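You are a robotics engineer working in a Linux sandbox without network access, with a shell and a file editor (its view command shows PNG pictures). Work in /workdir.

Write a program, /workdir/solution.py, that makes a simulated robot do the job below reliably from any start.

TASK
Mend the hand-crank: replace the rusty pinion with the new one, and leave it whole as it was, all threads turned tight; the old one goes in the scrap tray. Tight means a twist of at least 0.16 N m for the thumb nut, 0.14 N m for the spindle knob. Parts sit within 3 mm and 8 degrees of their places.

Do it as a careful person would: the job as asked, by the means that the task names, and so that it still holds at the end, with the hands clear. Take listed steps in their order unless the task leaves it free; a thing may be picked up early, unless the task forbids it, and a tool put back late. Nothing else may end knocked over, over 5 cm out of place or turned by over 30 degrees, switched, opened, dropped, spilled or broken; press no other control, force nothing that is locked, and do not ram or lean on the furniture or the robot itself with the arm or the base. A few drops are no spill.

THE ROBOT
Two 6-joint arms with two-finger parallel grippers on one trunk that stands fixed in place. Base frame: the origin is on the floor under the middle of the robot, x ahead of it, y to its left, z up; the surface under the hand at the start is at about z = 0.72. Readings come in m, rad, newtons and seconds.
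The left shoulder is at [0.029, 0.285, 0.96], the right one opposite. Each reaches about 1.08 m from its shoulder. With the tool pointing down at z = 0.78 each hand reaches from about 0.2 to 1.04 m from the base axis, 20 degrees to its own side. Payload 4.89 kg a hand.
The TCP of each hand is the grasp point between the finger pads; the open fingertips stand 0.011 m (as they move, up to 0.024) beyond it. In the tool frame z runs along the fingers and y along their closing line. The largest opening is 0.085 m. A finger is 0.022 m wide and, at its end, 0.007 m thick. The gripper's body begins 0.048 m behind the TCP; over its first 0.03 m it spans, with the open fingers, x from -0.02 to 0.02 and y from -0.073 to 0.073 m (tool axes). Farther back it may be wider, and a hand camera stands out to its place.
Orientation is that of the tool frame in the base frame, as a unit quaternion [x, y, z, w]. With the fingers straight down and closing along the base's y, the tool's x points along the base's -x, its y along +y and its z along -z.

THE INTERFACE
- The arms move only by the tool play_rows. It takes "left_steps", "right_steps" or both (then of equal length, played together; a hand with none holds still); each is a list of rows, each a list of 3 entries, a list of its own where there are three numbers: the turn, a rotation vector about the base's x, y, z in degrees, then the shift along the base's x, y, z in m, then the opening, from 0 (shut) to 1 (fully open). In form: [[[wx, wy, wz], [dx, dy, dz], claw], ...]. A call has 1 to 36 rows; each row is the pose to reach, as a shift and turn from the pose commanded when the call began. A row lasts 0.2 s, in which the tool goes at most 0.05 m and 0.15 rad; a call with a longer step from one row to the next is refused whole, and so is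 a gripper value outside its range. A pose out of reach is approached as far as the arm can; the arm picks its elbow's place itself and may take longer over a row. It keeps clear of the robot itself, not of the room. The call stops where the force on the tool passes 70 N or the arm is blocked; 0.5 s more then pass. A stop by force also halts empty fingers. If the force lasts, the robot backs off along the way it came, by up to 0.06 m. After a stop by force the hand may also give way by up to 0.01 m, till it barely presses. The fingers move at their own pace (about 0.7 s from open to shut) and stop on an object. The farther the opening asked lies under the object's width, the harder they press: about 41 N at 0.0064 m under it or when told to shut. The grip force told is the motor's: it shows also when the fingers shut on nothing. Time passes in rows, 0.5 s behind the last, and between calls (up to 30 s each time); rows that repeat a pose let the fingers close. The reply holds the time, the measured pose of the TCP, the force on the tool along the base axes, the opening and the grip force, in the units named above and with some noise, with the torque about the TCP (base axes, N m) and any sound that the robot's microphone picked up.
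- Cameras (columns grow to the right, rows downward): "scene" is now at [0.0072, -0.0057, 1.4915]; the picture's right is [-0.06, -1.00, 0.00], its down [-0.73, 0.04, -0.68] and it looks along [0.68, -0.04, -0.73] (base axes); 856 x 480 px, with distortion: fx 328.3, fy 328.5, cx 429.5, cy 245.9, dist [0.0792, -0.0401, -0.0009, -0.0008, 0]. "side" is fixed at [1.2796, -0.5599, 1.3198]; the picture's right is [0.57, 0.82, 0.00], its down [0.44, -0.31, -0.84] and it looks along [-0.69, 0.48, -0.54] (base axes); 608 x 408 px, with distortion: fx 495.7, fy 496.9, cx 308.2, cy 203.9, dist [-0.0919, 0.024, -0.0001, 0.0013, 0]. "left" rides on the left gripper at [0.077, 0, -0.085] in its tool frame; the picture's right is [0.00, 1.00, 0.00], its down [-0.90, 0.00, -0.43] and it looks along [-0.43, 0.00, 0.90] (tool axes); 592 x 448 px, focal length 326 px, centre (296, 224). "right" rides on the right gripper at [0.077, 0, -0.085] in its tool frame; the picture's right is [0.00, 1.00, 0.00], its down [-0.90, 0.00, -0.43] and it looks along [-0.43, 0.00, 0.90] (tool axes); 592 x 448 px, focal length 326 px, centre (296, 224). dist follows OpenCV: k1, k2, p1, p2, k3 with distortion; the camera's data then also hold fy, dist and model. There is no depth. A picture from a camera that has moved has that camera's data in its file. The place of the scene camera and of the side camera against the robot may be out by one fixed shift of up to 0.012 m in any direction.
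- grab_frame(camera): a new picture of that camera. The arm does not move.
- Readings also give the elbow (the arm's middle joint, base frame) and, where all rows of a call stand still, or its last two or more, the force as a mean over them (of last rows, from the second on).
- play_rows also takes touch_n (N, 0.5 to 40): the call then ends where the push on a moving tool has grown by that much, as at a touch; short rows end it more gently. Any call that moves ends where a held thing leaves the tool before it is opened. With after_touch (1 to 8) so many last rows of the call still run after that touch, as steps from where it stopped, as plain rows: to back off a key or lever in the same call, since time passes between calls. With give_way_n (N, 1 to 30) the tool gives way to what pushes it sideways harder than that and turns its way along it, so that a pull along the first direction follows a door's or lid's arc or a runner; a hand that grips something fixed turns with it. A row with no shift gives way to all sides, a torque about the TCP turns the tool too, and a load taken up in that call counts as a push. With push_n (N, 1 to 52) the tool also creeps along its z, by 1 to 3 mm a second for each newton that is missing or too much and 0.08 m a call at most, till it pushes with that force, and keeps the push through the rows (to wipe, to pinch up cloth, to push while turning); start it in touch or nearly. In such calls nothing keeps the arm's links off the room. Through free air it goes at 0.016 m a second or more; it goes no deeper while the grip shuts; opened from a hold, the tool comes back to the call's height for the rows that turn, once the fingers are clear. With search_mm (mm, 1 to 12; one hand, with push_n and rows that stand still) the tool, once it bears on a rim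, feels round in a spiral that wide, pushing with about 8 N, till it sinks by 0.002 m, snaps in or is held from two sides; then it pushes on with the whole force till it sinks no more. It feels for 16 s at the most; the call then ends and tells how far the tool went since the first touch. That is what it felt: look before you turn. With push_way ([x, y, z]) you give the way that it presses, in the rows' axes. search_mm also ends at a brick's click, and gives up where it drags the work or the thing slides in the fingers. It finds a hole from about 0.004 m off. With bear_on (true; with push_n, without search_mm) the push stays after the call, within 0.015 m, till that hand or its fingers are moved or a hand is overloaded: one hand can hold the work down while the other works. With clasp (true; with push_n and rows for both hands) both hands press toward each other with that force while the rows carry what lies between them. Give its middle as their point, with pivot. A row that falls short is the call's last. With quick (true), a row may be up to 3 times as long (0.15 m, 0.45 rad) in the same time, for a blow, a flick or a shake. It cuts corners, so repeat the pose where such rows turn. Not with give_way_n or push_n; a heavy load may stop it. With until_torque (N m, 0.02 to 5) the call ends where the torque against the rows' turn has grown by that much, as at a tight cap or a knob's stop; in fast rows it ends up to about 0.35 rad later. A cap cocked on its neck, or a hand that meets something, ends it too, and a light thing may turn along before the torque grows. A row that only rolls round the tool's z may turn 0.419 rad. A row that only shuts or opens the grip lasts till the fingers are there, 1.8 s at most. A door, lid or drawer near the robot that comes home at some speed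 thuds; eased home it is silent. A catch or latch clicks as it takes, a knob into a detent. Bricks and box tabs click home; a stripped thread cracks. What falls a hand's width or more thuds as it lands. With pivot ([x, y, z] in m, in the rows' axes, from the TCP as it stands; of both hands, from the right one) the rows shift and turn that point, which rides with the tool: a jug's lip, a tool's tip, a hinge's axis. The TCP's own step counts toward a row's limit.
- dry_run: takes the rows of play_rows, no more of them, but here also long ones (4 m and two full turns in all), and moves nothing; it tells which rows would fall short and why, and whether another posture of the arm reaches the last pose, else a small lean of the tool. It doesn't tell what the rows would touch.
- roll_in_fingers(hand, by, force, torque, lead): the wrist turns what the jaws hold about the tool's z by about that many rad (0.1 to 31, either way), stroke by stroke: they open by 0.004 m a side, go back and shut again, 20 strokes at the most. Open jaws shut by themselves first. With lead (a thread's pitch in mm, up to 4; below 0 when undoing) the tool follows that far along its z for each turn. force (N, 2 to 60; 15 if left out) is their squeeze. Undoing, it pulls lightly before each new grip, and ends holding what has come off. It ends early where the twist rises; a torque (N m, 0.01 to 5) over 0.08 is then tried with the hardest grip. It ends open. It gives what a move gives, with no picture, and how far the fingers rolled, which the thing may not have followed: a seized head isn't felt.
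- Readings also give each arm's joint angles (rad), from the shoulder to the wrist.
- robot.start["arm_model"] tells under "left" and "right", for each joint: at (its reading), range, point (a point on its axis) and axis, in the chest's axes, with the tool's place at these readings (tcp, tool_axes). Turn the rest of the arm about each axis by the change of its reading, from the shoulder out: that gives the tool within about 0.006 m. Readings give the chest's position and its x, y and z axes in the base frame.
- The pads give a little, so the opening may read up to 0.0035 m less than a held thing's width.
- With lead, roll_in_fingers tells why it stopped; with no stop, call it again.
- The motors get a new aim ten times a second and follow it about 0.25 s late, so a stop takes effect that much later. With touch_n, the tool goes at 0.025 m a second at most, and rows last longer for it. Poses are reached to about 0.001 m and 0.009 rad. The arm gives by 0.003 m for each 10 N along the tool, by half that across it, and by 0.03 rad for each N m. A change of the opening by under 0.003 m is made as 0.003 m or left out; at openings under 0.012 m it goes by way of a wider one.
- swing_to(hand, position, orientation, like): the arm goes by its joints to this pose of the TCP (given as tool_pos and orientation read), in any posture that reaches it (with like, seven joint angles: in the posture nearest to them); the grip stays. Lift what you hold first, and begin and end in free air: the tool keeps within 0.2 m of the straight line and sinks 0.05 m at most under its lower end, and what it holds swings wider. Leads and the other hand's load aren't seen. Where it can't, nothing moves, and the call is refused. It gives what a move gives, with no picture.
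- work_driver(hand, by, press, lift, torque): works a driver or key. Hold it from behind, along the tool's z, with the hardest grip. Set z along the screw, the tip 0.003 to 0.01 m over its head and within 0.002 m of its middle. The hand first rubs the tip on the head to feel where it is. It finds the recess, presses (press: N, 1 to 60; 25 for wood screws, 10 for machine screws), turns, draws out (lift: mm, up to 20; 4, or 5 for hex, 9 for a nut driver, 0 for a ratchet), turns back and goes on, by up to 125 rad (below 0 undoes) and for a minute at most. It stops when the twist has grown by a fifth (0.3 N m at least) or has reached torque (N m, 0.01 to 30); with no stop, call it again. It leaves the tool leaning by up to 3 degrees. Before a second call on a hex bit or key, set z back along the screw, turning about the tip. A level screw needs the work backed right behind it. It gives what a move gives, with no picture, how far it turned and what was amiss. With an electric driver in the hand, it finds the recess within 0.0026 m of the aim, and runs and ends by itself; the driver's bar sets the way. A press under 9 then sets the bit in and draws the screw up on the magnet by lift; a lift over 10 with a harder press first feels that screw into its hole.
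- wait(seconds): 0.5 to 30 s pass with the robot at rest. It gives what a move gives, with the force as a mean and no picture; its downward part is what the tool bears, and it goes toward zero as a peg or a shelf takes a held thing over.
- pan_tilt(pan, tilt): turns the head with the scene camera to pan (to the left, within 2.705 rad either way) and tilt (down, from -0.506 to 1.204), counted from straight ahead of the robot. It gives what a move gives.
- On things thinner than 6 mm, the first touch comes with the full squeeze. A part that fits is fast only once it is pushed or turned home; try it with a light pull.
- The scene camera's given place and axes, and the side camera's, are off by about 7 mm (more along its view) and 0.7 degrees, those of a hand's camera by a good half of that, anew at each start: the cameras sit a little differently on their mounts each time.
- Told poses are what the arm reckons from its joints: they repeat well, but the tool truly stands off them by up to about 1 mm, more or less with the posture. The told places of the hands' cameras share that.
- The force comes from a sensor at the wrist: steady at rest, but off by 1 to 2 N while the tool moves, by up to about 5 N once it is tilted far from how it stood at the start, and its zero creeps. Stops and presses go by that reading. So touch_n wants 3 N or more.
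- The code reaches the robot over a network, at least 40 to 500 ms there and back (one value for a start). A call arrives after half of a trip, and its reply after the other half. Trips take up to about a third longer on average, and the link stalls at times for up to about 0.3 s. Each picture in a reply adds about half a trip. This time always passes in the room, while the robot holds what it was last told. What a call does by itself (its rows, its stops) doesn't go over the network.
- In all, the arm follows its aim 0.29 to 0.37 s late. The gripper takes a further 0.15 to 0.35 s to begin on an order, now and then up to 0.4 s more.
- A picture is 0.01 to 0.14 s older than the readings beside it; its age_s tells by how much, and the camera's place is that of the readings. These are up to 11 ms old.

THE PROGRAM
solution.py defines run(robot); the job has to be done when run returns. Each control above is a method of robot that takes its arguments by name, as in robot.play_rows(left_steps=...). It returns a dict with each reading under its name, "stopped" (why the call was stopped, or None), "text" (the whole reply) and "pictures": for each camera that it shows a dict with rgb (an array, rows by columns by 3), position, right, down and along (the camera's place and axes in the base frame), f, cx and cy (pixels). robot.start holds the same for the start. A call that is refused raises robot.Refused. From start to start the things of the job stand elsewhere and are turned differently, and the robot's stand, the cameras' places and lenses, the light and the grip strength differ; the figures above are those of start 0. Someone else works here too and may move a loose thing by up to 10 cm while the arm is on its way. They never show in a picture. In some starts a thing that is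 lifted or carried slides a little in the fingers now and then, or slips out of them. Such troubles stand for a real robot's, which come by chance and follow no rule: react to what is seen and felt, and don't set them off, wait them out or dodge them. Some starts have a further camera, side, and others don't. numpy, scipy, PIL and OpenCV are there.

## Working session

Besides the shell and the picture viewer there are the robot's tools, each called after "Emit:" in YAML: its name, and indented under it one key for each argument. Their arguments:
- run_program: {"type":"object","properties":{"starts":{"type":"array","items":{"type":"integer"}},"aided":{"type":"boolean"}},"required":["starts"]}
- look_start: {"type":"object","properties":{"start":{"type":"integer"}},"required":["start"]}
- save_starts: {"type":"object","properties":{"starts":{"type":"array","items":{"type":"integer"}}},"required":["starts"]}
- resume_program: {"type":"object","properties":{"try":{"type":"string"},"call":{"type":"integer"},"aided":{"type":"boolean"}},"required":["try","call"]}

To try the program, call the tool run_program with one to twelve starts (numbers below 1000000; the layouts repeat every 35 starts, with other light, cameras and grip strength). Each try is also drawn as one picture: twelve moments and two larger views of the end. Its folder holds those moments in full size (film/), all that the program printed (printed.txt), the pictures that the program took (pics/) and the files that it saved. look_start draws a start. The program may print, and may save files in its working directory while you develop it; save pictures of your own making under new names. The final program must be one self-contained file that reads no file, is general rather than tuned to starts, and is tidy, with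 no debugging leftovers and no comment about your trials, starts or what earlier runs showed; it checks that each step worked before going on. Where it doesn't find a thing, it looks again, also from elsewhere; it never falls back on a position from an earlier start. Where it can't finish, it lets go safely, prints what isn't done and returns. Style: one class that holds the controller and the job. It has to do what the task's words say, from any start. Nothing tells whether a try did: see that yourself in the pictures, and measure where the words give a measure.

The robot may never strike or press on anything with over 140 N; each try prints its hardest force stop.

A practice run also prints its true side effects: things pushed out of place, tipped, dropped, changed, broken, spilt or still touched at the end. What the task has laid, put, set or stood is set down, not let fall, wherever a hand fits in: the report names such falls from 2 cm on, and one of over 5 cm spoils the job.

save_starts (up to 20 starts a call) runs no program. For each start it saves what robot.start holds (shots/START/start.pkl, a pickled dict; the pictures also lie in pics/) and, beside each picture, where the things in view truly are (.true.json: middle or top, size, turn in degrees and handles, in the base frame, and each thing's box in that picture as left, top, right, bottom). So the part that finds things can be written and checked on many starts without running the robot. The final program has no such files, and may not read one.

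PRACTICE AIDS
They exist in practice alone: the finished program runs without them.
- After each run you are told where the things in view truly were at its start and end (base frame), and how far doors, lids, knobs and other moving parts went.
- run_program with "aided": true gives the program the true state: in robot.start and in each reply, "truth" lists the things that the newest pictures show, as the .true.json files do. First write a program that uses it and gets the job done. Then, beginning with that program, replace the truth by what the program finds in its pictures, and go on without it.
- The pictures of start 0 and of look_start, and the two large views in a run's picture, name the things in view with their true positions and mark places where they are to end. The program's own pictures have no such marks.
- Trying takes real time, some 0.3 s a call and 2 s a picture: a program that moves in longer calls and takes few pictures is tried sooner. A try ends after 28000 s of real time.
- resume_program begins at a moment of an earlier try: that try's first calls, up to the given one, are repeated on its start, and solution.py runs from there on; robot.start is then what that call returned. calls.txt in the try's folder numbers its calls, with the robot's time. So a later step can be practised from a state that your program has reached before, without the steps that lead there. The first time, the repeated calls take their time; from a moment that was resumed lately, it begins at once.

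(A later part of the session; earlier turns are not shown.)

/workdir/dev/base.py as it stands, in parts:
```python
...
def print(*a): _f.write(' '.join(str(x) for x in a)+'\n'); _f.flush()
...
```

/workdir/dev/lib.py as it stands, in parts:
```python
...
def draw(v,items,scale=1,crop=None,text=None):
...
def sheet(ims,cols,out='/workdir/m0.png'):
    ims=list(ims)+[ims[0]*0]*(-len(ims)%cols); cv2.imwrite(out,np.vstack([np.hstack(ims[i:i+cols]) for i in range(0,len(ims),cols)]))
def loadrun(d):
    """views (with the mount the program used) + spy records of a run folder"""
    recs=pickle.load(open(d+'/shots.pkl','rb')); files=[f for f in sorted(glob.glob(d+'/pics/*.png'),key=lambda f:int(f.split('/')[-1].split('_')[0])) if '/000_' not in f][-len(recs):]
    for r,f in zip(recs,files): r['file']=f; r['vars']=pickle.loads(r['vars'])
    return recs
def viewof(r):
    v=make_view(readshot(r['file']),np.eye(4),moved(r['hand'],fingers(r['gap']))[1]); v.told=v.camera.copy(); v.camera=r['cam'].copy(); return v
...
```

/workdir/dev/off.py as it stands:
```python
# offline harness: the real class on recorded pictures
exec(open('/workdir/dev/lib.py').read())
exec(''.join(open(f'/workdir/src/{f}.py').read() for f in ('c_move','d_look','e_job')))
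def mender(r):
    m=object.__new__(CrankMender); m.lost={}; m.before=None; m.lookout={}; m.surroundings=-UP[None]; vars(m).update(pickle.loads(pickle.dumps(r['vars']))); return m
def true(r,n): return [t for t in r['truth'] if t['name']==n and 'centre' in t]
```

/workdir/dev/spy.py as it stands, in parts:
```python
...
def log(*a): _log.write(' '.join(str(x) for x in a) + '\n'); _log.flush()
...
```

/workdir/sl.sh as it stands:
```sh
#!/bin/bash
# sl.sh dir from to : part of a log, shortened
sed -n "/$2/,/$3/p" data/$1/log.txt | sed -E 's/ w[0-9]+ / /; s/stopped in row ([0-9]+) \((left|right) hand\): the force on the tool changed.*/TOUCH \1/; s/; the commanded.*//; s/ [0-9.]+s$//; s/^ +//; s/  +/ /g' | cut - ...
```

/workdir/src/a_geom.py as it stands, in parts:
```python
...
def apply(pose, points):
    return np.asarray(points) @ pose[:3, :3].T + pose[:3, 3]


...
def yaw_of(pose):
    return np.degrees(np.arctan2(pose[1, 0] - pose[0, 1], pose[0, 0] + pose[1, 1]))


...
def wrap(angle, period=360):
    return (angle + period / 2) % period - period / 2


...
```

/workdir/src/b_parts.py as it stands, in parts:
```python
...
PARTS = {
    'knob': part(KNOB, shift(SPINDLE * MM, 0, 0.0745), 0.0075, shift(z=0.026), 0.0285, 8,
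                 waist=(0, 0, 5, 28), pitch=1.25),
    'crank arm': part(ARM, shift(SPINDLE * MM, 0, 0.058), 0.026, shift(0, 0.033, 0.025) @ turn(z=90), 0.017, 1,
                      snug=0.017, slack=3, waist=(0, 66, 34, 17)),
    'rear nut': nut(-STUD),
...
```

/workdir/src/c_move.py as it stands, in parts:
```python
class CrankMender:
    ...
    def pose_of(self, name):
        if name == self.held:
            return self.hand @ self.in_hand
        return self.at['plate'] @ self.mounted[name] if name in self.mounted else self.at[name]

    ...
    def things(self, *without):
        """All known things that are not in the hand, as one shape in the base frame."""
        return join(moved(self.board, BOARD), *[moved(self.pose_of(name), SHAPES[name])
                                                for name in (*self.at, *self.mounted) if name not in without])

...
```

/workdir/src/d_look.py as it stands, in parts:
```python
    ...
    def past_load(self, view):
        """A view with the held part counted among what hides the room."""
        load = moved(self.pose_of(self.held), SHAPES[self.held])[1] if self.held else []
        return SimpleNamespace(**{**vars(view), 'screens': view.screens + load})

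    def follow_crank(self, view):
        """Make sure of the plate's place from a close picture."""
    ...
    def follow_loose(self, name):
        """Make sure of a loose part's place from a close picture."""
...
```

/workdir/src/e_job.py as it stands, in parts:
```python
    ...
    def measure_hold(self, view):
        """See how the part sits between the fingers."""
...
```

```bash
cd /workdir && cat dev/t_find.py dev/mkset.py dev/showset.py dev/episodes.py dev/t_clue.py dev/t_board.py dev/t_cal.py; cat dev/x_drop.py
```

```text
import os; os.environ['OPENBLAS_NUM_THREADS']='1'
import sys; A=sys.argv[1:]; sys.argv=sys.argv[:1]
exec(open('/workdir/dev/showset.py').read()); cv2.setNumThreads(1)
P,N=pickle.load(open(A[0],'rb'))
def one(k):
    s=P[k] if k>=0 else N[-k]; rng=np.random.default_rng(abs(k)); m=mender(s['recs'][0]); piece=PARTS[s['name']]; big=piece.sides==1
    V=[viewof(r) for r in s['recs']]; m.look_round=lambda *a:V
    c=s['c']+np.r_[rng.uniform(-1,1,2)*(.02 if big else .005),0]; low=max(m.felt,c[2]-rng.uniform(.01,.04) if big else c[2]-rng.uniform(.004,.012))
    line=lattice(0,1,np.arange(6)*.003)+(*c[:2],low); res=[]
    def spy(*a):
        r=_d(*a); res.append(r); return r
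    global discover; discover=spy; t=time.time(); p,q=m.inspect(s['name'],line); discover=_d
    txt=' '.join('%d:%.2f'%(tilt_of(a),b) for a,b in res).replace('0.','.')
    if k<0: return k,q,'%d %s %s'%(k,s['name'].split()[-1],txt),p
    mid=np.array({'crank arm':(0,.0295,.022),'cover':(.013,0,.0145)}.get(s['name'],piece.middle))
    e=norm(apply(p,mid)-s['c'])*1000 if p is not None else 99; bad=p is None or e>3 or abs(tilt_of(p)-s['truth']['tilt'])>6
    return k,q,'%s%d %s t%d e%.1f %s %.0fs'%('BAD '*bool(bad),k,s['name'].split()[-1],s['truth']['tilt'],e,txt,time.time()-t),p
_d=discover
import multiprocessing as mp
ks=eval(A[1]); out=mp.Pool(2).map(one,ks,1); pickle.dump(out,open('/tmp/out.pkl','wb'))
for i,o in enumerate(out): print(o[2],end=' | ' if i%2==0 else '\n')
if len(A)>2:
    ims=[]
    for k,q,t,p in out:
        s=P[k] if k>=0 else N[-k]
        for r in s['recs']:
            im=crop(viewof(r),s['c'],.06 if PARTS[s['name']].sides==1 else .022,200,[(SHAPES[s['name']],p)] if p is not None else []); cv2.putText(im,'%d %.2f'%(k,q),(3,14),0,.5,(0,255,255)); ims.append(im)
    sheet(ims,6)
import sys; DIRS=sys.argv[2:]; OUT=sys.argv[1]; sys.argv=sys.argv[:1]
exec(open('/workdir/dev/episodes.py').read())
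S=[]
for d in DIRS:
    R=loadrun(d); L=open(d+'/log.txt').read().split('\n'); pics=[]; name=None; cur=None
    for l in L:
        if l.startswith('STEP'): w=l.split(None,2); name=w[2] if len(w)>2 else 'cover' if 'trial' in l else 'new pinion'
        if 'PIC' in l:
            i=int(l.split()[1]); pics=(pics if cur is None else [])+[i] if 'look_round' in l else []; cur=None
        if 'locate inspect' in l:
            g=re.search(r'\((\S+) (\S+) (\S+) y(\S+) t(\S+)\) q=(\S+)',l); x=list(map(float,g.groups()))
            if cur is None:
                pics=pics[-3:]; t=next((t for t in (lost_truth(R[i],name) for i in pics) if t),None)
                cur=dict(d=d,name=name,pics=pics,truth=t,res=[],recs=[{k:v for k,v in R[i].items() if k!='truth'} for i in pics]); S.append(cur)
            cur['res'].append(x)
for s in S:
    big=PARTS[s['name']].sides==1; s['at']=np.array(s['res'][0][:3])*MM+PARTS[s['name']].middle*(0,0,1)
    if big: s['at']=apply(shift(*np.array(s['res'][0][:3])*MM)@turn(z=s['res'][0][3]),PARTS[s['name']].middle)
    s['pos']=bool(s['truth']) and norm(s['at'][:2]-s['truth']['centre'][:2])<(.05 if big else .02) and abs(s['at'][2]-s['truth']['centre'][2])<(.05 if big else .025)
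P=[];N=[]
for s in S:
    Q=P if s['pos'] else N; c=np.array(s['truth']['centre']) if s['pos'] else s['at']; s['c']=c
    if not any(o['d']==s['d'] and o['name']==s['name'] and norm(o['c']-c)<(.004 if s['pos'] else .02) for o in Q): Q.append(s)
pickle.dump((P,N),open(OUT,'wb')); print(len(P),len(N))
for k,s in enumerate(P): print(k,s['d'].split('/')[-1],s['name'].split()[-1],s['pics'][0],len(s['pics']),'t%d'%s['truth']['tilt'],' '.join('%d:%.2f'%(x[4],x[5]) for x in s['res']),end=' | ' if k%2==0 else '\n')
exec(open('/workdir/dev/off.py').read())
def crop(v,c,r,size,items=()):
    px=project(v,np.array([c]))[0][0]; R=r*v.focal/norm(c-v.camera[:3,3]); k=size/2/R
    w=SimpleNamespace(**vars(v)); w.rgb=(255*(v.rgb/255.)**.75).astype(np.uint8)
    return cv2.getRectSubPix(draw(w,items,k) if items else cv2.resize(w.rgb[:,:,::-1],None,fx=k,fy=k,interpolation=cv2.INTER_CUBIC),(size,size),tuple((px+.5)*k-.5))
if __name__=='__main__' and len(sys.argv)>2:
    P,N=pickle.load(open(sys.argv[1],'rb')); ims=[]
    for k in map(int,sys.argv[2:]):
        s=P[k]
        for r in s['recs']:
            im=crop(viewof(r),s['c'],.075 if PARTS[s['name']].sides==1 else .026,170); cv2.putText(im,str(k),(3,14),0,.5,(0,255,255)); ims.append(im)
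    sheet(ims,6)
exec(open('/workdir/dev/off.py').read())
import re
TN={'knob':'spindle knob','crank arm':'crank arm','rear nut':'thumb nut','front nut':'thumb nut','cover':'gear cover','rusty pinion':'rusty pinion','new pinion':'new pinion'}
def lost_truth(r,n):
    m=r['vars']; c=true(r,TN[n])
    if 'nut' in n:
        o='rear nut' if n=='front nut' else 'front nut'
        p=m['at'].get(o) if o not in m['mounted'] else m['at']['plate']@m['mounted'][o]
        c=[t for t in c if p is None or norm(np.array(t['centre'][:2])-p[:2,3])>.006]
    return c[0] if c else None
def episodes(d):
    L=open(d+'/log.txt').read().split('\n'); out=[]; cur=None
    for l in L:
        if l.startswith('STEP'):
            w=l.split(None,2); cur=dict(step=w[1],name=w[2] if len(w)>2 else 'new pinion',pics=[],troubles=[],lost=False); out.append(cur)
        elif 'PIC' in l:
            cur['pics'].append(int(l.split()[1])); cur['lost']|='LOST '+cur['name'] in l
        elif l.startswith('TROUBLE'): cur['troubles'].append((cur['pics'][-1] if cur['pics'] else 0,l[8:].replace('the '+cur['name']+' ','')))
    return [e for e in out if e['lost'] and (e['step']!='prepare' or e['troubles']) or e['troubles']]
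if __name__=='__main__' and len(sys.argv)>1:
  for d in sys.argv[1:]:
    R=loadrun(d)
    for e in episodes(d):
        if not e['pics']: continue
        st=[]
        for i in e['pics']:
            t=lost_truth(R[i],e['name'])
            if t and (not st or norm(np.subtract(t['centre'],st[-1][1]['centre']))>.006): st.append((i,t))
        pl=R[e['pics'][-1]]['vars']['at']['plate']
        print(d.split('/')[-1],e['step'][:5],e['name'],' '.join('#%d(%d %d %d)t%d'%(i,*np.round(apply(inv(pl),t['centre'])*1000),t['tilt']) for i,t in st[:4]),'|',', '.join('%d %s'%(i,x[:22]) for i,x in e['troubles'][:4]))
exec(open('/workdir/dev/off.py').read())
ims=[]
for s in (1,2,4,5,12,15,17,23,0):
    R=loadrun(f'data/r18/{s}' if s else 'data/r17'); i=[k for k,r in enumerate(R) if 'tray' in r['vars']['at']][0]
    k=[k for k,r in enumerate(R) if r['by']=='overview' and R[k-1]['by']=='look_round'][0] if s else 25
    m=mender(R[i if s else 25]); v=viewof(R[k])
    if not s:
        for n in OVER_THE_PINION: m.forget(n)
    m.map_surroundings(v); L=m.clues(v); im=v.rgb[:,:,::-1].copy()
    for n,l in enumerate(L): c=tuple(project(v,l[:1])[0][0].astype(int)); cv2.circle(im,c,14,(255,255,0),1); cv2.putText(im,str(n),(c[0]+14,c[1]),0,.6,(255,255,0),2)
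    ims.append(cv2.resize(im,None,fx=.55,fy=.55,interpolation=cv2.INTER_AREA))
sheet(ims,3)
exec(open('/workdir/dev/lib.py').read())
exec(''.join(open(f'/workdir/src/{f}.py').read() for f in('c_move','d_look','e_job')))
_l=locate
def locate(*a):
    global Q; r=_l(*a); Q=(r[1],len(a[3])); return r
for s in range(40):
    d=pickle.load(open(f'shots/{s}/start.pkl','rb')); T=truth.load(s)
    R=SimpleNamespace(start=d,pan_tilt=lambda **k:d,wait=lambda **k:d,grab_frame=lambda **k:d); m=CrankMender(R); t=time.time()
    try: m.find_board()
    except RuntimeError as e: print(s,e)
    b=T.get('green felt board'); print(s,'%.2f'%Q[0],Q[1],((m.board[:2,3]-b['centre'][:2]).round(3),round(wrap(yaw_of(m.board)-b['yaw']),1)) if b else (m.board[:2,3].round(3),round(yaw_of(m.board))),'%.1f'%(time.time()-t),end=' | ')
exec(open('/workdir/dev/lib.py').read())
CR=join(PLATE,moved(shift(-.013,0,.016),COVER),moved(shift(-.013,0,.057),ARM),moved(shift(-.013,0,.075),KNOB),moved(shift(-.071,0,.045),NUT),moved(shift(.071,0,.045),NUT))
CR2=join(PLATE,moved(shift(-.013,0,.016),COVER),(np.zeros((0,4,3)),moved(shift(-.013,0,.057),ARM)[1]+moved(shift(-.013,0,.075),KNOB)[1]),moved(shift(-.071,0,.045),NUT),moved(shift(.071,0,.045),NUT))
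ims=[]
for s in(15,23,32):
    M=json.load(open(f'data/cal/{s}/meta.json')); fs=[f for f in sorted(glob.glob(f'data/cal/{s}/pics/*.png')) if '000_' not in f]
    V=[make_view(readshot(f),np.eye(4),moved(handof(m['state'],m['side']),fingers(.085))[1]) for f,m in zip(fs,M)]
    T=M[-1]['truth']; b=T['green felt board']; B=shift(*b['centre'][:2],.727)@turn(z=b['yaw']); p=T['crank back plate']
    t=time.time(); off=lattice(.3,.01); off=off[np.abs(off[:,1])<.1]@B[:3,:3].T
    P,q=locate([V[1]],CR,[B@turn(z=a) for a in range(0,360,10)],off,.01,FLAT); print(s,'over',P[:3,3].round(4),yaw_of(P).round(1),q.round(2),p['centre'],p['yaw'],round(time.time()-t,1))
    Tr,q=locate([V[1]],TRAY,[B@turn(z=a) for a in range(0,180,10)],off,.01,FLAT); print('   tray',Tr[:3,3].round(4),yaw_of(Tr).round(1),q.round(2),T['scrap tray top'])
    t=time.time(); L,q=locate(V[:2],LEAFLET,[B@turn(z=h)@shift(y=.19)@turn(z=a) for h in(0,180) for a in range(-15,16,3)],lattice(.15,.01),.01,FLAT); l=T['crank leaflet']; print('   leaf',(L@shift(y=.0965))[:3,3].round(4),yaw_of(L).round(1),q.round(2),l['centre'],l['yaw'],round(time.time()-t,1))
    ims.append(draw(V[1],[(CR,P),(TRAY,Tr),(LEAFLET,L)]))
    t=time.time(); cal=V[2:]; told=[v.camera.copy() for v in cal]; own=[]
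    for v in cal:
        Q,q=locate([v],CR,[P],lattice(.02,.003,(-.008,0,.008)),.003,(5,5,8,1,1,3)); own.append(Q); print('     ',(inv(P)@Q)[:3,3].round(4)*1000,turn_of(inv(P)@Q).round(2),q.round(2))
    from scipy.optimize import least_squares
    pts=CR2[0][::40,0]; st=lambda x: shift(*x[:3]*MM)@turn(*x[3:])
    def res(x): return np.r_[np.concatenate([(apply(inv(v.camera@st(x[:6]))@P@st(x[6:]),pts)-apply(inv(v.camera)@Q,pts)).ravel() for v,Q in zip(cal,own)])/MM,x[9:11]*1000,x[8]]
    x=least_squares(res,np.zeros(12)).x; print('   first',x.round(2))
    for v in cal: v.camera=v.camera@st(x[:6])
    P2=fit(cal,CR2,P@st(x[6:]),(5,5,3,0,0,3),(3,3,2,2,2,2),(5,5,5,1,1,1)); Mo=inv(told[0])@cal[0].camera
    print('   mount',(Mo[:3,3]*1000).round(2),turn_of(Mo).round(2),'plate',P2[:3,3].round(4),yaw_of(P2).round(2),[match([v],CR2,P2).round(2).item() for v in cal],round(time.time()-t,1))
    print('   per view',[((inv(P2)@fit([v],CR2,P2,FLAT))[:2,3]*1000).round(2).tolist() for v in cal])
    for n,sh,seat in(('slab',PLATE,shift()),('cover',COVER,shift(-.013,0,.016)),('arm',ARM,shift(-.013,0,.057)),('knob',KNOB,shift(-.013,0,.075)),('nut',NUT,shift(-.071,0,.045)),('nut',NUT,shift(.071,0,.045))):
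        Q=inv(P2@seat)@fit(cal,sh,P2@seat,FREE); print('     ',n,(Q[:3,3]*1000).round(2),turn_of(Q).round(2),match(cal,sh,P2@seat@Q).round(2))
    ims.append(draw(cal[3],[(CR,P2)])); ims.append(draw(cal[4],[(CR,P2)]))
sheet(ims,3)

def _trial(s, rng):
    s.survey('cover'); s.take('cover')
    piece = PARTS['cover']; s.measure_hold(s.picture())
    e = rng.uniform(-1, 1, 3) * (1.0, 1.0, 0.6); log('  ERR', e.round(2))
    s.in_hand = s.in_hand @ shift(e[0] * MM, e[1] * MM) @ turn(z=e[2])
    t = s.state['clock']; seat = s.at['plate'] @ piece.seat
    s.travel(shift(z=piece.entry + 0.01) @ seat @ inv(s.in_hand))
    s.work_home(seat); s.notes.append('in%.0f' % (s.state['clock'] - t)); s.release(); s.is_home('cover')
def _probe(s):
    s.survey('cover'); s.reach_on_crank('cover'); p = s.pose_of('cover')
    s.glide(s.hand @ shift(-0.006), 0.0003, touch_n=3.5); s.notes.append('probe x=%.1f y=%.1f' % tuple((inv(p) @ s.hand)[:2, 3] * 1000))
    s.glide(s.hand @ shift(0.009), 0.002); s.release()
def _drop(s, name, rng):
    s.survey(name); on = name in s.mounted; s.take(name)
    piece = PARTS[name]; a = s.hand
    b = (s.refuge if on else s.at['plate'] @ piece.seat) @ inv(s.in_hand)
    u = np.clip(rng.uniform(0.45, 1.1), 0, 1); u = 1 - u if on else u
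    g = shift(*(a[:2, 3] * (1 - u) + b[:2, 3] * u)) @ turn(z=yaw_of(a) + u * wrap(yaw_of(b) - yaw_of(a)) * (piece.sides == 1))
    s.travel(s.resting(g, s.felt + 0.096))
    s.opening[s.side] = min(s.reading('finger_gap') + 0.005, WIDE_OPEN); d = (b - a)[:3, 3] * (1, 1, 0); d = d / norm(d) * 0.004 * (0 < u < 1)
    s.play([(np.zeros(3), d * k) for k in (1, 2, 3, 4)]); s.call('wait', seconds=1)
    try: s.lose(name, 'dropped')
    except RuntimeError: pass
    s.let_go()
def _mend(s):
    rng = np.random.default_rng(int(abs(s.state['right_tool_pos'][0]) * 1e4))
    if s.attempt(s.prepare): return
    for n in OVER_THE_PINION[:4]:
        if s.attempt(s.take_off, n): return
    s.attempt(_probe, s)
    for k in range(3):
        if s.attempt(_trial, s, rng): break
    global TRIES; TRIES = 4
    for n in ('knob', 'front nut', 'crank arm', 'cover', 'new pinion', 'rusty pinion'):
        k = len(s.notes)
        if s.attempt(_drop, s, n, rng): s.notes[k:] = ['no drop ' + n]; continue
        k = len(s.notes); bad = s.attempt(s.take_off, n)
        s.notes[k:] = ['%s %s%d' % (n.split()[-1], 'FAIL' if bad else 'ok', len(s.notes) - k)]
        if bad and n == 'cover': break
Spy.mend = _mend
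```

```bash
cd /workdir && ls data/r20 data/r21; cat > dev/t_reg.py <<'EOF'
# replay of the ordinary measurements on recorded pictures: q and error against the truth
import os; os.environ['OPENBLAS_NUM_THREADS']='1'
import sys; A=sys.argv[1:]; sys.argv=sys.argv[:1]
exec(open('/workdir/dev/off.py').read()); cv2.setNumThreads(1)
TRUE = {'knob': ('spindle knob', (0, 0, .0075)), 'crank arm': ('crank arm', (0, .0295, .022)), 'rear nut': ('thumb nut', (0, 0, .006)), 'front nut': ('thumb nut', (0, 0, .006)), 'cover': ('gear cover', (.013, 0, .0145)),
        'rusty pinion': ('rusty pinion', (0, 0, .0115)), 'new pinion': ('new pinion', (0, 0, .0115)), 'plate': ('crank back plate', (0, 0, .042)), 'gear': ('large gear', (0, 0, .029)), 'tray': ('scrap tray', (0, 0, .011))}
_l=locate; Q=[]
def locate(*a):
    r=_l(*a); Q.append(r[1]); return r
def err(m,r,n):
    c=true(r,TRUE[n][0])
    if not c: return np.nan,np.nan
    p=m.pose_of(n); x=apply(p,TRUE[n][1]); t=min(c,key=lambda t:norm(t['centre']-x))
    return norm((t['centre']-x)[:2])*1000, abs(wrap(t['yaw']-yaw_of(p),30 if 'pinion' in n else 180 if n=='tray' else 360))*(n not in PARTS or PARTS[n].keyed)
def names(d):
    out={}; n=None
    for l in open(d+'/log.txt'):
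        if l.startswith('STEP'): w=l.strip().split(None,2); n=(w[1],w[2] if len(w)>2 else None)
        elif 'PIC' in l: out[int(l.split()[1])]=n
    return out
def one(d):
    R=loadrun(d); N=names(d); out=[]
    for i,r in enumerate(R):
        step,n=N[i]; by=r['by']
        if step=='prepare' or by in('look_round','find_board') or r['vars'].get('lost'): continue
        m=mender(r); v=viewof(r); m.picture=lambda:v; m.overview=lambda p:v; type(m).hand=r['hand']
        def go(tag,f,who):
            Q.clear()
            try: f(); e=err(m,r,who)
            except RuntimeError as x: e=(99,99)
            out.append((tag,d.split('/')[-1]+':%d'%i,Q[0] if Q else np.nan,*e))
        if by=='overview': go('find_crank '+('cover' if 'cover' in m.mounted else 'open'),m.find_crank,'plate') if step!='scrap' else go('tray',m.find_tray,'tray')
        elif by in('reach_on_crank','is_home'): go(by+' '+n.split()[-1],lambda:m.follow_crank(v),'plate')
        elif by=='follow_loose': go('loose '+n.split()[-1],lambda:m.follow_loose(n),n)
        elif by in('pick_up','insert'):
            go(by+' hold '+n.split()[-1],lambda:m.measure_hold(v),n)
            if by=='insert': go('insert crank '+n.split()[-1],lambda:m.follow_crank(v),'plate')
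    return out
import multiprocessing as mp
O=sum(mp.Pool(2).map(one,A,1),[])
for tag in sorted({o[0] for o in O}):
    S=sorted([o for o in O if o[0]==tag],key=lambda o:o[2]); q=np.array([o[2:] for o in S],float)
    print('%-24s n%d q %.2f(%s) %.2f(%s) med %.2f | err med %.2f p90 %.2f max %.1f(%s) yaw %.1f'%(tag,len(S),S[0][2],S[0][1],S[1%len(S)][2],S[1%len(S)][1],np.median(q[:,0]),np.nanmedian(q[:,1]),np.nanpercentile(q[:,1],90),np.nanmax(q[:,1]),S[np.nanargmax(q[:,1])][1],np.nanmax(q[:,2])))
EOF
time python3 dev/t_reg.py data/r20/*; python3 dev/t_board.py
```

```text
data/r20:
0
1
11
12
15
17
2
29
3
4
5
6

data/r21:
10
13
14
16
19
2
23
4
5
7
8
9
find_crank cover         n80 q 0.69(12:15) 0.70(12:17) med 0.78 | err med 0.68 p90 1.52 max 1.9(4:32) yaw 0.5
find_crank open          n18 q 0.58(1:40) 0.59(17:42) med 0.65 | err med 0.69 p90 1.48 max 2.0(17:42) yaw 0.6
insert crank arm         n4 q 0.83(0:59) 0.84(29:59) med 0.85 | err med 0.77 p90 1.14 max 1.1(0:59) yaw 0.3
insert crank cover       n9 q 0.11(29:44) 0.13(3:44) med 0.25 | err med 99.00 p90 99.00 max 99.0(29:44) yaw 99.0
insert crank knob        n4 q 0.77(29:64) 0.80(0:64) med 0.80 | err med 0.73 p90 1.31 max 1.6(6:64) yaw 0.3
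insert crank nut         n9 q 0.70(17:56) 0.71(0:54) med 0.83 | err med 0.73 p90 0.96 max 1.0(6:54) yaw 0.4
insert crank pinion      n9 q 0.65(5:39) 0.65(11:39) med 0.68 | err med 0.65 p90 1.00 max 1.0(29:38) yaw 0.4
insert hold arm          n4 q 0.61(0:59) 0.62(17:61) med 0.66 | err med 0.53 p90 0.84 max 0.9(0:59) yaw 1.0
insert hold cover        n9 q 0.37(5:45) 0.79(3:44) med 0.83 | err med 0.49 p90 1.38 max 3.8(5:45) yaw 0.5
insert hold knob         n4 q 0.35(0:64) 0.37(29:64) med 0.37 | err med 0.86 p90 1.01 max 1.0(29:64) yaw 0.0
insert hold nut          n9 q 0.56(17:51) 0.60(0:54) med 0.62 | err med 0.58 p90 0.93 max 1.0(17:56) yaw 0.0
insert hold pinion       n9 q 0.46(17:40) 0.47(0:38) med 0.52 | err med 0.44 p90 1.10 max 1.2(17:40) yaw 1.9
loose arm                n16 q 0.70(5:20) 0.75(4:25) med 0.84 | err med 0.60 p90 0.84 max 1.1(11:19) yaw 0.5
loose cover              n20 q 0.84(12:31) 0.85(5:43) med 0.88 | err med 0.50 p90 0.67 max 0.8(6:42) yaw 0.4
loose knob               n16 q 0.51(3:16) 0.54(12:19) med 0.62 | err med 0.44 p90 0.76 max 0.9(6:16) yaw 0.0
loose nut                n34 q 0.01(15:53) 0.83(29:25) med 0.89 | err med 0.38 p90 0.76 max 99.0(15:53) yaw 99.0
loose pinion             n9 q 0.50(17:38) 0.57(5:37) med 0.61 | err med 0.51 p90 0.69 max 0.9(6:36) yaw 0.9
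pick_up hold arm         n4 q 0.68(6:58) 0.82(29:58) med 0.82 | err med 0.45 p90 0.82 max 0.9(0:58) yaw 0.8
pick_up hold cover       n9 q 0.82(5:44) 0.82(3:43) med 0.84 | err med 0.44 p90 0.53 max 0.6(0:43) yaw 0.4
pick_up hold knob        n4 q 0.37(0:63) 0.38(29:63) med 0.39 | err med 0.58 p90 0.86 max 0.9(29:63) yaw 0.0
pick_up hold nut         n9 q 0.71(29:53) 0.71(0:53) med 0.77 | err med 0.19 p90 1.00 max 1.1(17:50) yaw 0.0
pick_up hold pinion      n9 q 0.44(17:39) 0.47(11:38) med 0.57 | err med 0.40 p90 0.71 max 0.8(6:37) yaw 0.8
reach_on_crank arm       n12 q 0.69(12:21) 0.73(4:24) med 0.77 | err med 0.66 p90 0.75 max 1.5(11:18) yaw 0.5
reach_on_crank cover     n12 q 0.80(12:30) 0.82(11:27) med 0.84 | err med 0.63 p90 0.88 max 1.2(17:27) yaw 0.5
reach_on_crank knob      n12 q 0.74(12:18) 0.75(11:15) med 0.79 | err med 0.74 p90 0.88 max 0.9(11:15) yaw 0.4
reach_on_crank nut       n24 q 0.78(4:30) 0.80(12:24) med 0.85 | err med 0.62 p90 1.12 max 1.3(11:21) yaw 0.5
reach_on_crank pinion    n9 q 0.60(15:32) 0.62(5:32) med 0.66 | err med 0.48 p90 0.99 max 1.2(17:33) yaw 0.5
tray                     n102 q 0.46(12:49) 0.47(12:67) med 0.84 | err med 1.05 p90 3.97 max 99.0(12:49) yaw 99.0
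0 0.83 1982 (array([0.006, 0.003]), np.float64(1.2)) 0.8 | 1 0.90 2137 (array([ 0.027, -0.015]), np.float64(-0.8)) 0.7 | 2 0.87 2033 (array([-0.012,  0.009]), np.float64(-0.2)) 0.8 | 3 0.92 2224 (array([0.007, 0.003]), np.float64(-0.6)) 0.8 | 4 0.83 1885 (array([ 0.895, -0.001]), -95) 0.7 | 5 0.90 1973 (array([ 0.003, -0.018]), np.float64(0.7)) 0.8 | 6 0.89 2103 (array([-0.007, -0.013]), np.float64(-0.8)) 0.8 | 7 0.90 1899 (array([-0.014,  0.   ]), np.float64(-0.3)) 0.8 | 8 0.91 2022 (array([-0.003, -0.014]), np.float64(-0.5)) 0.8 | 9 0.91 2111 (array([ 0.011, -0.009]), np.float64(-0.4)) 0.8 | 10 0.89 2086 (array([0.862, 0.159]), 5) 0.8 | 11 0.86 1851 (array([ 0.771, -0.006]), -90) 0.7 | 12 0.84 1910 (array([0.838, 0.025]), 0) 0.7 | 13 0.84 1993 (array([ 0.002, -0.001]), np.float64(-0.6)) 0.7 | 14 0.91 2099 (array([ 0.796, -0.211]), -5) 0.8 | 15 0.88 2094 (array([0.867, 0.098]), 5) 0.8 | 16 0.90 1958 (array([0.783, 0.063]), -84) 0.7 | 17 0.91 2174 (array([-0.003,  0.004]), np.float64(0.1)) 0.8 | 18 0.88 2042 (array([ 0.753, -0.053]), -1) 0.7 | 19 0.84 2178 (array([0.793, 0.015]), -89) 0.8 | 20 0.91 1879 (array([-0.005, -0.002]), np.float64(-0.2)) 0.8 | 21 0.89 2126 (array([-0.013,  0.005]), np.float64(-0.3)) 0.9 | 22 0.87 2075 (array([0.719, 0.052]), -88) 0.8 | 23 0.84 2064 (array([ 0.874, -0.043]), 2) 0.8 | 24 0.89 2114 (array([0.012, 0.004]), np.float64(0.0)) 0.8 | 25 0.83 2266 (array([0.012, 0.   ]), np.float64(0.8)) 0.8 | 26 0.87 2001 (array([-0.014, -0.013]), np.float64(-1.1)) 0.8 | 27 0.88 2066 (array([0.001, 0.   ]), np.float64(0.2)) 0.8 | 28 0.89 2050 (array([-0.011,  0.013]), np.float64(-0.4)) 0.8 | 29 0.88 2170 (array([ 0.02 , -0.002]), np.float64(0.1)) 0.9 | 30 0.90 2121 (array([0.004, 0.009]), np.float64(0.1)) 0.9 | 31 0.86 1835 (array([ 0.806, -0.023]), 2) 0.8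 | 32 0.86 2301 (array([ 0.784, -0.041]), -88) 0.8 | 33 0.92 2042 (array([ 0.73 , -0.121]), -4) 0.8 | 34 0.92 2068 (array([0.006, 0.002]), np.float64(-0.4)) 0.8 | 35 0.90 2192 (array([ 0.789, -0.112]), -6) 0.8 | 36 0.90 1991 (array([0.016, 0.002]), np.float64(0.6)) 0.8 | 37 0.88 2131 (array([0.013, 0.002]), np.float64(-0.2)) 0.8 | 38 0.90 2109 (array([ 0.002, -0.023]), np.float64(-1.2)) 0.8 | 39 0.87 1855 (array([ 0.908, -0.002]), -96) 0.7 | 
real	1m15.306s
user	2m12.919s
sys	0m2.154s
```

```bash
cd /workdir && for s in 0 29 3; do ./sl.sh r20/$s "STEP put_on cover" "STEP put_on front" 150 | grep -E "locate|PIC"; done; grep -h -A0 "locate measure_hold" data/r20/{0,6,17,29}/log.txt | tail -8 | cut -c1-120;  grep -h "locate.*TRAY" data/r20/12/log.txt | cut -c1-100 | head -20
```

```text
PIC 40 overview 
locate find_large plate (709.7 -103.2 727.0 y33.7 t0.0) q=0.60 d 
PIC 41 look_round 
locate follow_crank (710.1 -102.4 727.0 y33.6 t0.0) q=0.72 d (0.7 0.4 0.0 y-0.0 t0.0)
locate follow_mounted gear (699.3 -109.6 743.0 y33.8 t0.0) q=0.62 d (0.0 0.0 0.0 y-0.0 t0.0)
PIC 42 follow_loose 
locate follow_loose COVER (537.3 -44.2 727.0 y53.8 t0.0) q=0.87 d (-0.2 -0.2 0.0 y0.0 t0.0)
PIC 43 pick_up cover[ 0. 0.7 -0.5] dy0 tilt0
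locate measure_hold (537.3 -44.1 727.0 y53.8 t0.1) q=0.85 d (0.1 0.0 -0.0 y-0.0 t0.0)
PIC 44 insert cover[ 0.1 0.6 -0.5] dy0 tilt1
locate measure_hold (699.4 -108.9 815.1 y33.9 t0.7) q=0.85 d (0.3 -0.1 -0.0 y0.1 t0.0)
locate follow_crank (710.1 -102.5 727.0 y33.6 t0.0) q=0.84 d (-0.1 -0.1 0.0 y-0.0 t0.0)
PIC 45 check_seat 
locate follow_crank (709.7 -102.7 727.0 y33.7 t0.0) q=0.80 d (-0.4 0.0 0.0 y0.0 t0.0)
locate follow_mounted cover (698.5 -110.0 743.8 y33.8 t0.2) q=0.86 d (-0.8 0.3 0.7 y0.0 t0.2)
PIC 40 overview 
locate find_large plate (589.4 -84.0 727.7 y-3.8 t0.0) q=0.63 d 
PIC 41 look_round 
locate follow_crank (590.9 -84.3 727.7 y-3.9 t0.0) q=0.70 d (1.5 -0.2 0.0 y-0.0 t0.0)
locate follow_mounted gear (577.6 -83.4 743.7 y-3.4 t0.0) q=0.58 d (-0.0 0.0 0.0 y0.0 t0.0)
PIC 42 follow_loose 
locate follow_loose COVER (880.7 -151.4 727.7 y-122.6 t0.0) q=0.89 d (-0.0 -0.2 0.0 y-0.0 t0.0)
PIC 43 pick_up cover[-0.7 0.3 -1.1] dy-0 tilt0
locate measure_hold (880.5 -150.9 727.6 y-122.6 t0.0) q=0.82 d (-0.3 -0.5 0.0 y-0.1 t0.0)
PIC 44 insert cover[-0.4 0.5 -1.4] dy-0 tilt0
locate measure_hold (578.1 -82.5 815.9 y-3.7 t0.2) q=0.81 d (-0.4 0.0 0.0 y-0.0 t0.0)
locate follow_crank (590.4 -84.2 727.7 y-3.8 t0.0) q=0.40 d (-0.5 0.1 0.0 y0.0 t0.0)
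PIC 45 check_seat 
locate follow_crank (590.5 -84.0 727.7 y-3.9 t0.0) q=0.81 d (0.1 0.2 0.0 y-0.0 t0.0)
locate follow_mounted cover (577.4 -82.9 744.1 y-3.9 t0.3) q=0.87 d (-0.2 0.5 0.4 y0.0 t0.3)
PIC 40 overview 
locate find_large plate (688.3 -11.0 726.9 y18.4 t0.0) q=0.59 d 
PIC 41 look_round 
locate follow_crank (688.2 -10.6 726.9 y18.4 t0.0) q=0.71 d (-0.0 0.5 0.0 y0.0 t0.0)
locate follow_mounted gear (675.7 -14.6 742.9 y18.8 t0.0) q=0.61 d (0.0 -0.0 0.0 y0.0 t0.0)
PIC 42 follow_loose 
locate follow_loose COVER (478.9 -25.8 726.9 y64.0 t0.0) q=0.89 d (0.2 -0.0 0.0 y0.0 t0.0)
PIC 43 pick_up cover[-0.6 0.2 -0.4] dy0 tilt0
locate measure_hold (478.5 -25.9 726.9 y64.1 t0.2) q=0.82 d (-0.2 0.4 -0.0 y-0.0 t0.0)
PIC 44 insert cover[ 0.4 -0.7 -0.1] dy0 tilt0
locate measure_hold (675.8 -14.7 814.6 y18.9 t0.3) q=0.79 d (0.3 -0.4 0.0 y0.0 t0.0)
locate follow_crank (688.3 -11.1 726.9 y18.2 t0.0) q=0.45 d (0.0 -0.5 0.0 y-0.2 t0.0)
PIC 45 overview plate[-1.373e+02 -7.390e+01 1.000e-01] dy11 tilt0; tray[-83.2 -31. 0.1] dy2 tilt0; knob[-87.7 -37.9 -0.4] dy0 tilt0; crank arm[-80.3 -
locate find_large plate (551.0 -85.8 726.9 y27.4 t0.0) q=0.44 d 
PIC 46 overview plate[-1.373e+02 -7.390e+01 1.000e-01] dy11 tilt0; tray[-83.2 -31. 0.1] dy2 tilt0; knob[-87.7 -37.9 -0.4] dy0 tilt0; crank arm[-80.3 -
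locate find_large plate (551.1 -85.7 726.9 y27.7 t0.0) q=0.40 d 
PIC 47 overview plate[-1.373e+02 -7.390e+01 1.000e-01] dy11 tilt0; knob[-87.7 -37.9 -0.4] dy0 tilt0; crank arm[-80.3 -41.1 0.1] dy3 tilt0; rear nut[-8
locate find_large plate (550.9 -85.9 726.9 y28.0 t0.0) q=0.41 d 
PIC 48 overview plate[-1.373e+02 -7.390e+01 1.000e-01] dy11 tilt0; tray[-83.2 -31. 0.1] dy2 tilt0; knob[-87.7 -37.9 -0.4] dy0 tilt0; crank arm[-80.3 -
locate find_large plate (551.0 -85.8 726.9 y28.2 t0.0) q=0.41 d 
PIC 49 overview plate[-1.373e+02 -7.390e+01 1.000e-01] dy11 tilt0; knob[-87.7 -37.9 -0.4] dy0 tilt0; crank arm[-80.3 -41.1 0.1] dy3 tilt0; rear nut[-8
locate find_large plate (551.5 -85.5 726.9 y27.5 t0.0) q=0.41 d 
PIC 50 overview plate[-1.373e+02 -7.390e+01 1.000e-01] dy11 tilt0; tray[-83.2 -31. 0.1] dy2 tilt0; knob[-87.7 -37.9 -0.4] dy0 tilt0; crank arm[-80.3 -
locate find_large plate (551.3 -85.6 726.9 y27.8 t0.0) q=0.44 d 
PIC 51 overview plate[-1.373e+02 -7.390e+01 1.000e-01] dy11 tilt0; tray[-83.2 -31. 0.1] dy2 tilt0; knob[-87.7 -37.9 -0.4] dy0 tilt0; crank arm[-80.3 -
locate find_large plate (551.1 -85.8 726.9 y27.4 t0.0) q=0.40 d 
PIC 52 overview plate[-1.373e+02 -7.390e+01 1.000e-01] dy11 tilt0; knob[-87.7 -37.9 -0.4] dy0 tilt0; crank arm[-80.3 -41.1 0.1] dy3 tilt0; rear nut[-8
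locate find_large plate (551.2 -85.7 726.9 y27.9 t0.0) q=0.42 d 
PIC 53 overview plate[-1.373e+02 -7.390e+01 1.000e-01] dy11 tilt0; tray[-83.2 -31. 0.1] dy2 tilt0; knob[-87.7 -37.9 -0.4] dy0 tilt0; crank arm[-80.3 -
locate find_large plate (550.9 -85.7 726.9 y28.0 t0.0) q=0.40 d 
PIC 54 overview plate[-1.373e+02 -7.390e+01 1.000e-01] dy11 tilt0; knob[-87.7 -37.9 -0.4] dy0 tilt0; crank arm[-80.3 -41.1 0.1] dy3 tilt0; rear nut[-8
locate find_large plate (552.2 -85.4 726.9 y29.4 t0.0) q=0.42 d 
PIC 55 overview plate[-1.373e+02 -7.390e+01 1.000e-01] dy11 tilt0; tray[-83.2 -31. 0.1] dy2 tilt0; knob[-87.7 -37.9 -0.4] dy0 tilt0; crank arm[-80.3 -
locate find_large plate (551.2 -85.7 726.9 y27.6 t0.0) q=0.44 d 
PIC 56 overview plate[-1.373e+02 -7.390e+01 1.000e-01] dy11 tilt0; tray[-83.2 -31. 0.1] dy2 tilt0; knob[-87.7 -37.9 -0.4] dy0 tilt0; crank arm[-80.3 -
locate find_large plate (551.1 -85.8 726.9 y28.2 t0.0) q=0.41 d 
PIC 57 overview plate[-1.373e+02 -7.390e+01 1.000e-01] dy11 tilt0; knob[-87.7 -37.9 -0.4] dy0 tilt0; crank arm[-80.3 -41.1 0.1] dy3 tilt0; rear nut[-8
locate find_large plate (551.0 -85.9 726.9 y27.8 t0.0) q=0.41 d 
PIC 58 overview plate[-1.373e+02 -7.390e+01 1.000e-01] dy11 tilt0; tray[-83.2 -31. 0.1] dy2 tilt0; knob[-87.7 -37.9 -0.4] dy0 tilt0; crank arm[-80.3 -
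locate find_large plate (550.9 -85.8 726.9 y28.1 t0.0) q=0.40 d 
PIC 59 overview plate[-1.373e+02 -7.390e+01 1.000e-01] dy11 tilt0; knob[-87.7 -37.9 -0.4] dy0 tilt0; crank arm[-80.3 -40.1 0.1] dy3 tilt0; rear nut[-8
locate find_large plate (551.4 -85.6 726.9 y27.6 t0.0) q=0.42 d 
PIC 60 overview plate[-1.373e+02 -7.390e+01 1.000e-01] dy11 tilt0; tray[-83.2 -31. 0.1] dy2 tilt0; knob[-87.7 -37.9 -0.4] dy0 tilt0; crank arm[-80.3 -
locate find_large plate (551.4 -85.7 726.9 y27.8 t0.0) q=0.43 d 
PIC 61 overview plate[-1.373e+02 -7.390e+01 1.000e-01] dy11 tilt0; tray[-83.2 -31. 0.1] dy2 tilt0; knob[-87.7 -37.9 -0.4] dy0 tilt0; crank arm[-80.3 -
locate find_large plate (551.0 -85.8 726.9 y28.2 t0.0) q=0.40 d 
PIC 62 overview plate[-1.373e+02 -7.390e+01 1.000e-01] dy11 tilt0; knob[-87.7 -37.9 -0.4] dy0 tilt0; crank arm[-80.3 -40.1 0.1] dy3 tilt0; rear nut[-8
locate find_large plate (551.1 -86.0 726.9 y28.2 t0.0) q=0.41 d 
PIC 63 overview plate[-1.373e+02 -7.390e+01 1.000e-01] dy11 tilt0; tray[-82.2 -31. 0.1] dy2 tilt0; knob[-87.7 -37.9 -0.4] dy0 tilt0; crank arm[-80.3 -
locate find_large plate (551.1 -85.7 726.9 y28.3 t0.0) q=0.41 d 
PIC 64 overview plate[-1.373e+02 -7.390e+01 1.000e-01] dy11 tilt0; knob[-87.7 -37.9 -0.4] dy0 tilt0; crank arm[-80.3 -40.1 0.1] dy3 tilt0; rear nut[-8
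locate find_large plate (551.6 -85.3 726.9 y27.5 t0.0) q=0.42 d 
PIC 65 overview plate[-1.373e+02 -7.390e+01 1.000e-01] dy11 tilt0; tray[-82.2 -31. 0.1] dy2 tilt0; knob[-87.7 -37.9 -0.4] dy0 tilt0; crank arm[-80.3 -
locate find_large plate (551.3 -85.6 726.9 y27.7 t0.0) q=0.43 d 
PIC 66 overview plate[-1.373e+02 -7.390e+01 1.000e-01] dy11 tilt0; tray[-82.2 -31. 0.1] dy2 tilt0; knob[-87.7 -37.9 -0.4] dy0 tilt0; crank arm[-80.3 -
locate find_large plate (551.0 -85.7 726.9 y27.9 t0.0) q=0.40 d 
PIC 67 overview plate[-1.373e+02 -7.390e+01 1.000e-01] dy11 tilt0; knob[-87.7 -37.9 -0.4] dy0 tilt0; crank arm[-80.3 -40.1 0.1] dy3 tilt0; rear nut[-8
locate find_large plate (551.4 -85.7 726.9 y27.9 t0.0) q=0.41 d 
PIC 68 overview plate[-1.373e+02 -7.390e+01 1.000e-01] dy11 tilt0; tray[-82.2 -31. 0.1] dy2 tilt0; knob[-87.7 -37.9 -0.4] dy0 tilt0; crank arm[-80.3 -
locate find_large plate (550.9 -85.7 726.9 y28.1 t0.0) q=0.41 d 
PIC 69 overview plate[-1.363e+02 -7.390e+01 1.000e-01] dy11 tilt0; knob[-87.7 -37.9 -0.4] dy0 tilt0; crank arm[-80.3 -40.1 0.1] dy3 tilt0; rear nut[-8
locate find_large plate (551.4 -85.6 726.9 y27.8 t0.0) q=0.42 d 
--
    locate measure_hold  (656.9 -202.9 727.7 y-2.3 t0.3) q=0.82 d (0.0 -0.6 -0.0 y0.3 t0.0) 0.0s
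--
    locate measure_hold  (576.1 -81.4 841.4 y86.7 t0.1) q=0.72 d (0.4 0.4 0.0 y0.3 t0.0) 0.0s
--
    locate measure_hold  (508.8 -185.4 727.7 y12.4 t0.5) q=0.33 d (-0.1 0.3 -0.0 y0.0 t0.0) 0.0s
--
    locate measure_hold  (577.0 -82.4 840.2 y10.9 t0.6) q=0.31 d (0.1 0.9 -0.0 y-0.0 t0.0) 0.0s
    locate find_large TRAY (1021.7 -23.8 726.7 y0.4 t0.0) q=0.81 d  0.5s
    locate find_large TRAY (1021.8 -23.4 726.7 y0.2 t0.0) q=0.81 d  0.5s
    locate find_large TRAY (1021.9 -23.5 726.7 y0.2 t0.0) q=0.83 d  0.5s
    locate find_large TRAY (1021.8 -23.6 726.7 y-179.4 t0.0) q=0.83 d  0.5s
    locate find_large TRAY (1022.3 -23.3 726.7 y0.6 t0.0) q=0.82 d  0.5s
    locate find_large TRAY (1021.9 -23.6 726.7 y0.5 t0.0) q=0.83 d  0.5s
    locate find_large TRAY (1021.8 -23.3 726.7 y-179.4 t0.0) q=0.83 d  0.5s
```

```bash
cd /workdir && cat > /tmp/a.py <<'EOF'
exec(open('/workdir/dev/off.py').read())
ims=[]
for d,i in(('r20/29',44),('r20/12',49),('r20/0',64),('r20/3',16)):
    r=loadrun('data/'+d)[i]; m=mender(r); type(m).hand=r['hand']; v=viewof(r)
    ims.append(draw(m.past_load(v),[(m.things(),np.eye(4))],text=d))
sheet(ims,2)
EOF
python3 /tmp/a.py
```

```text
(no output)
```

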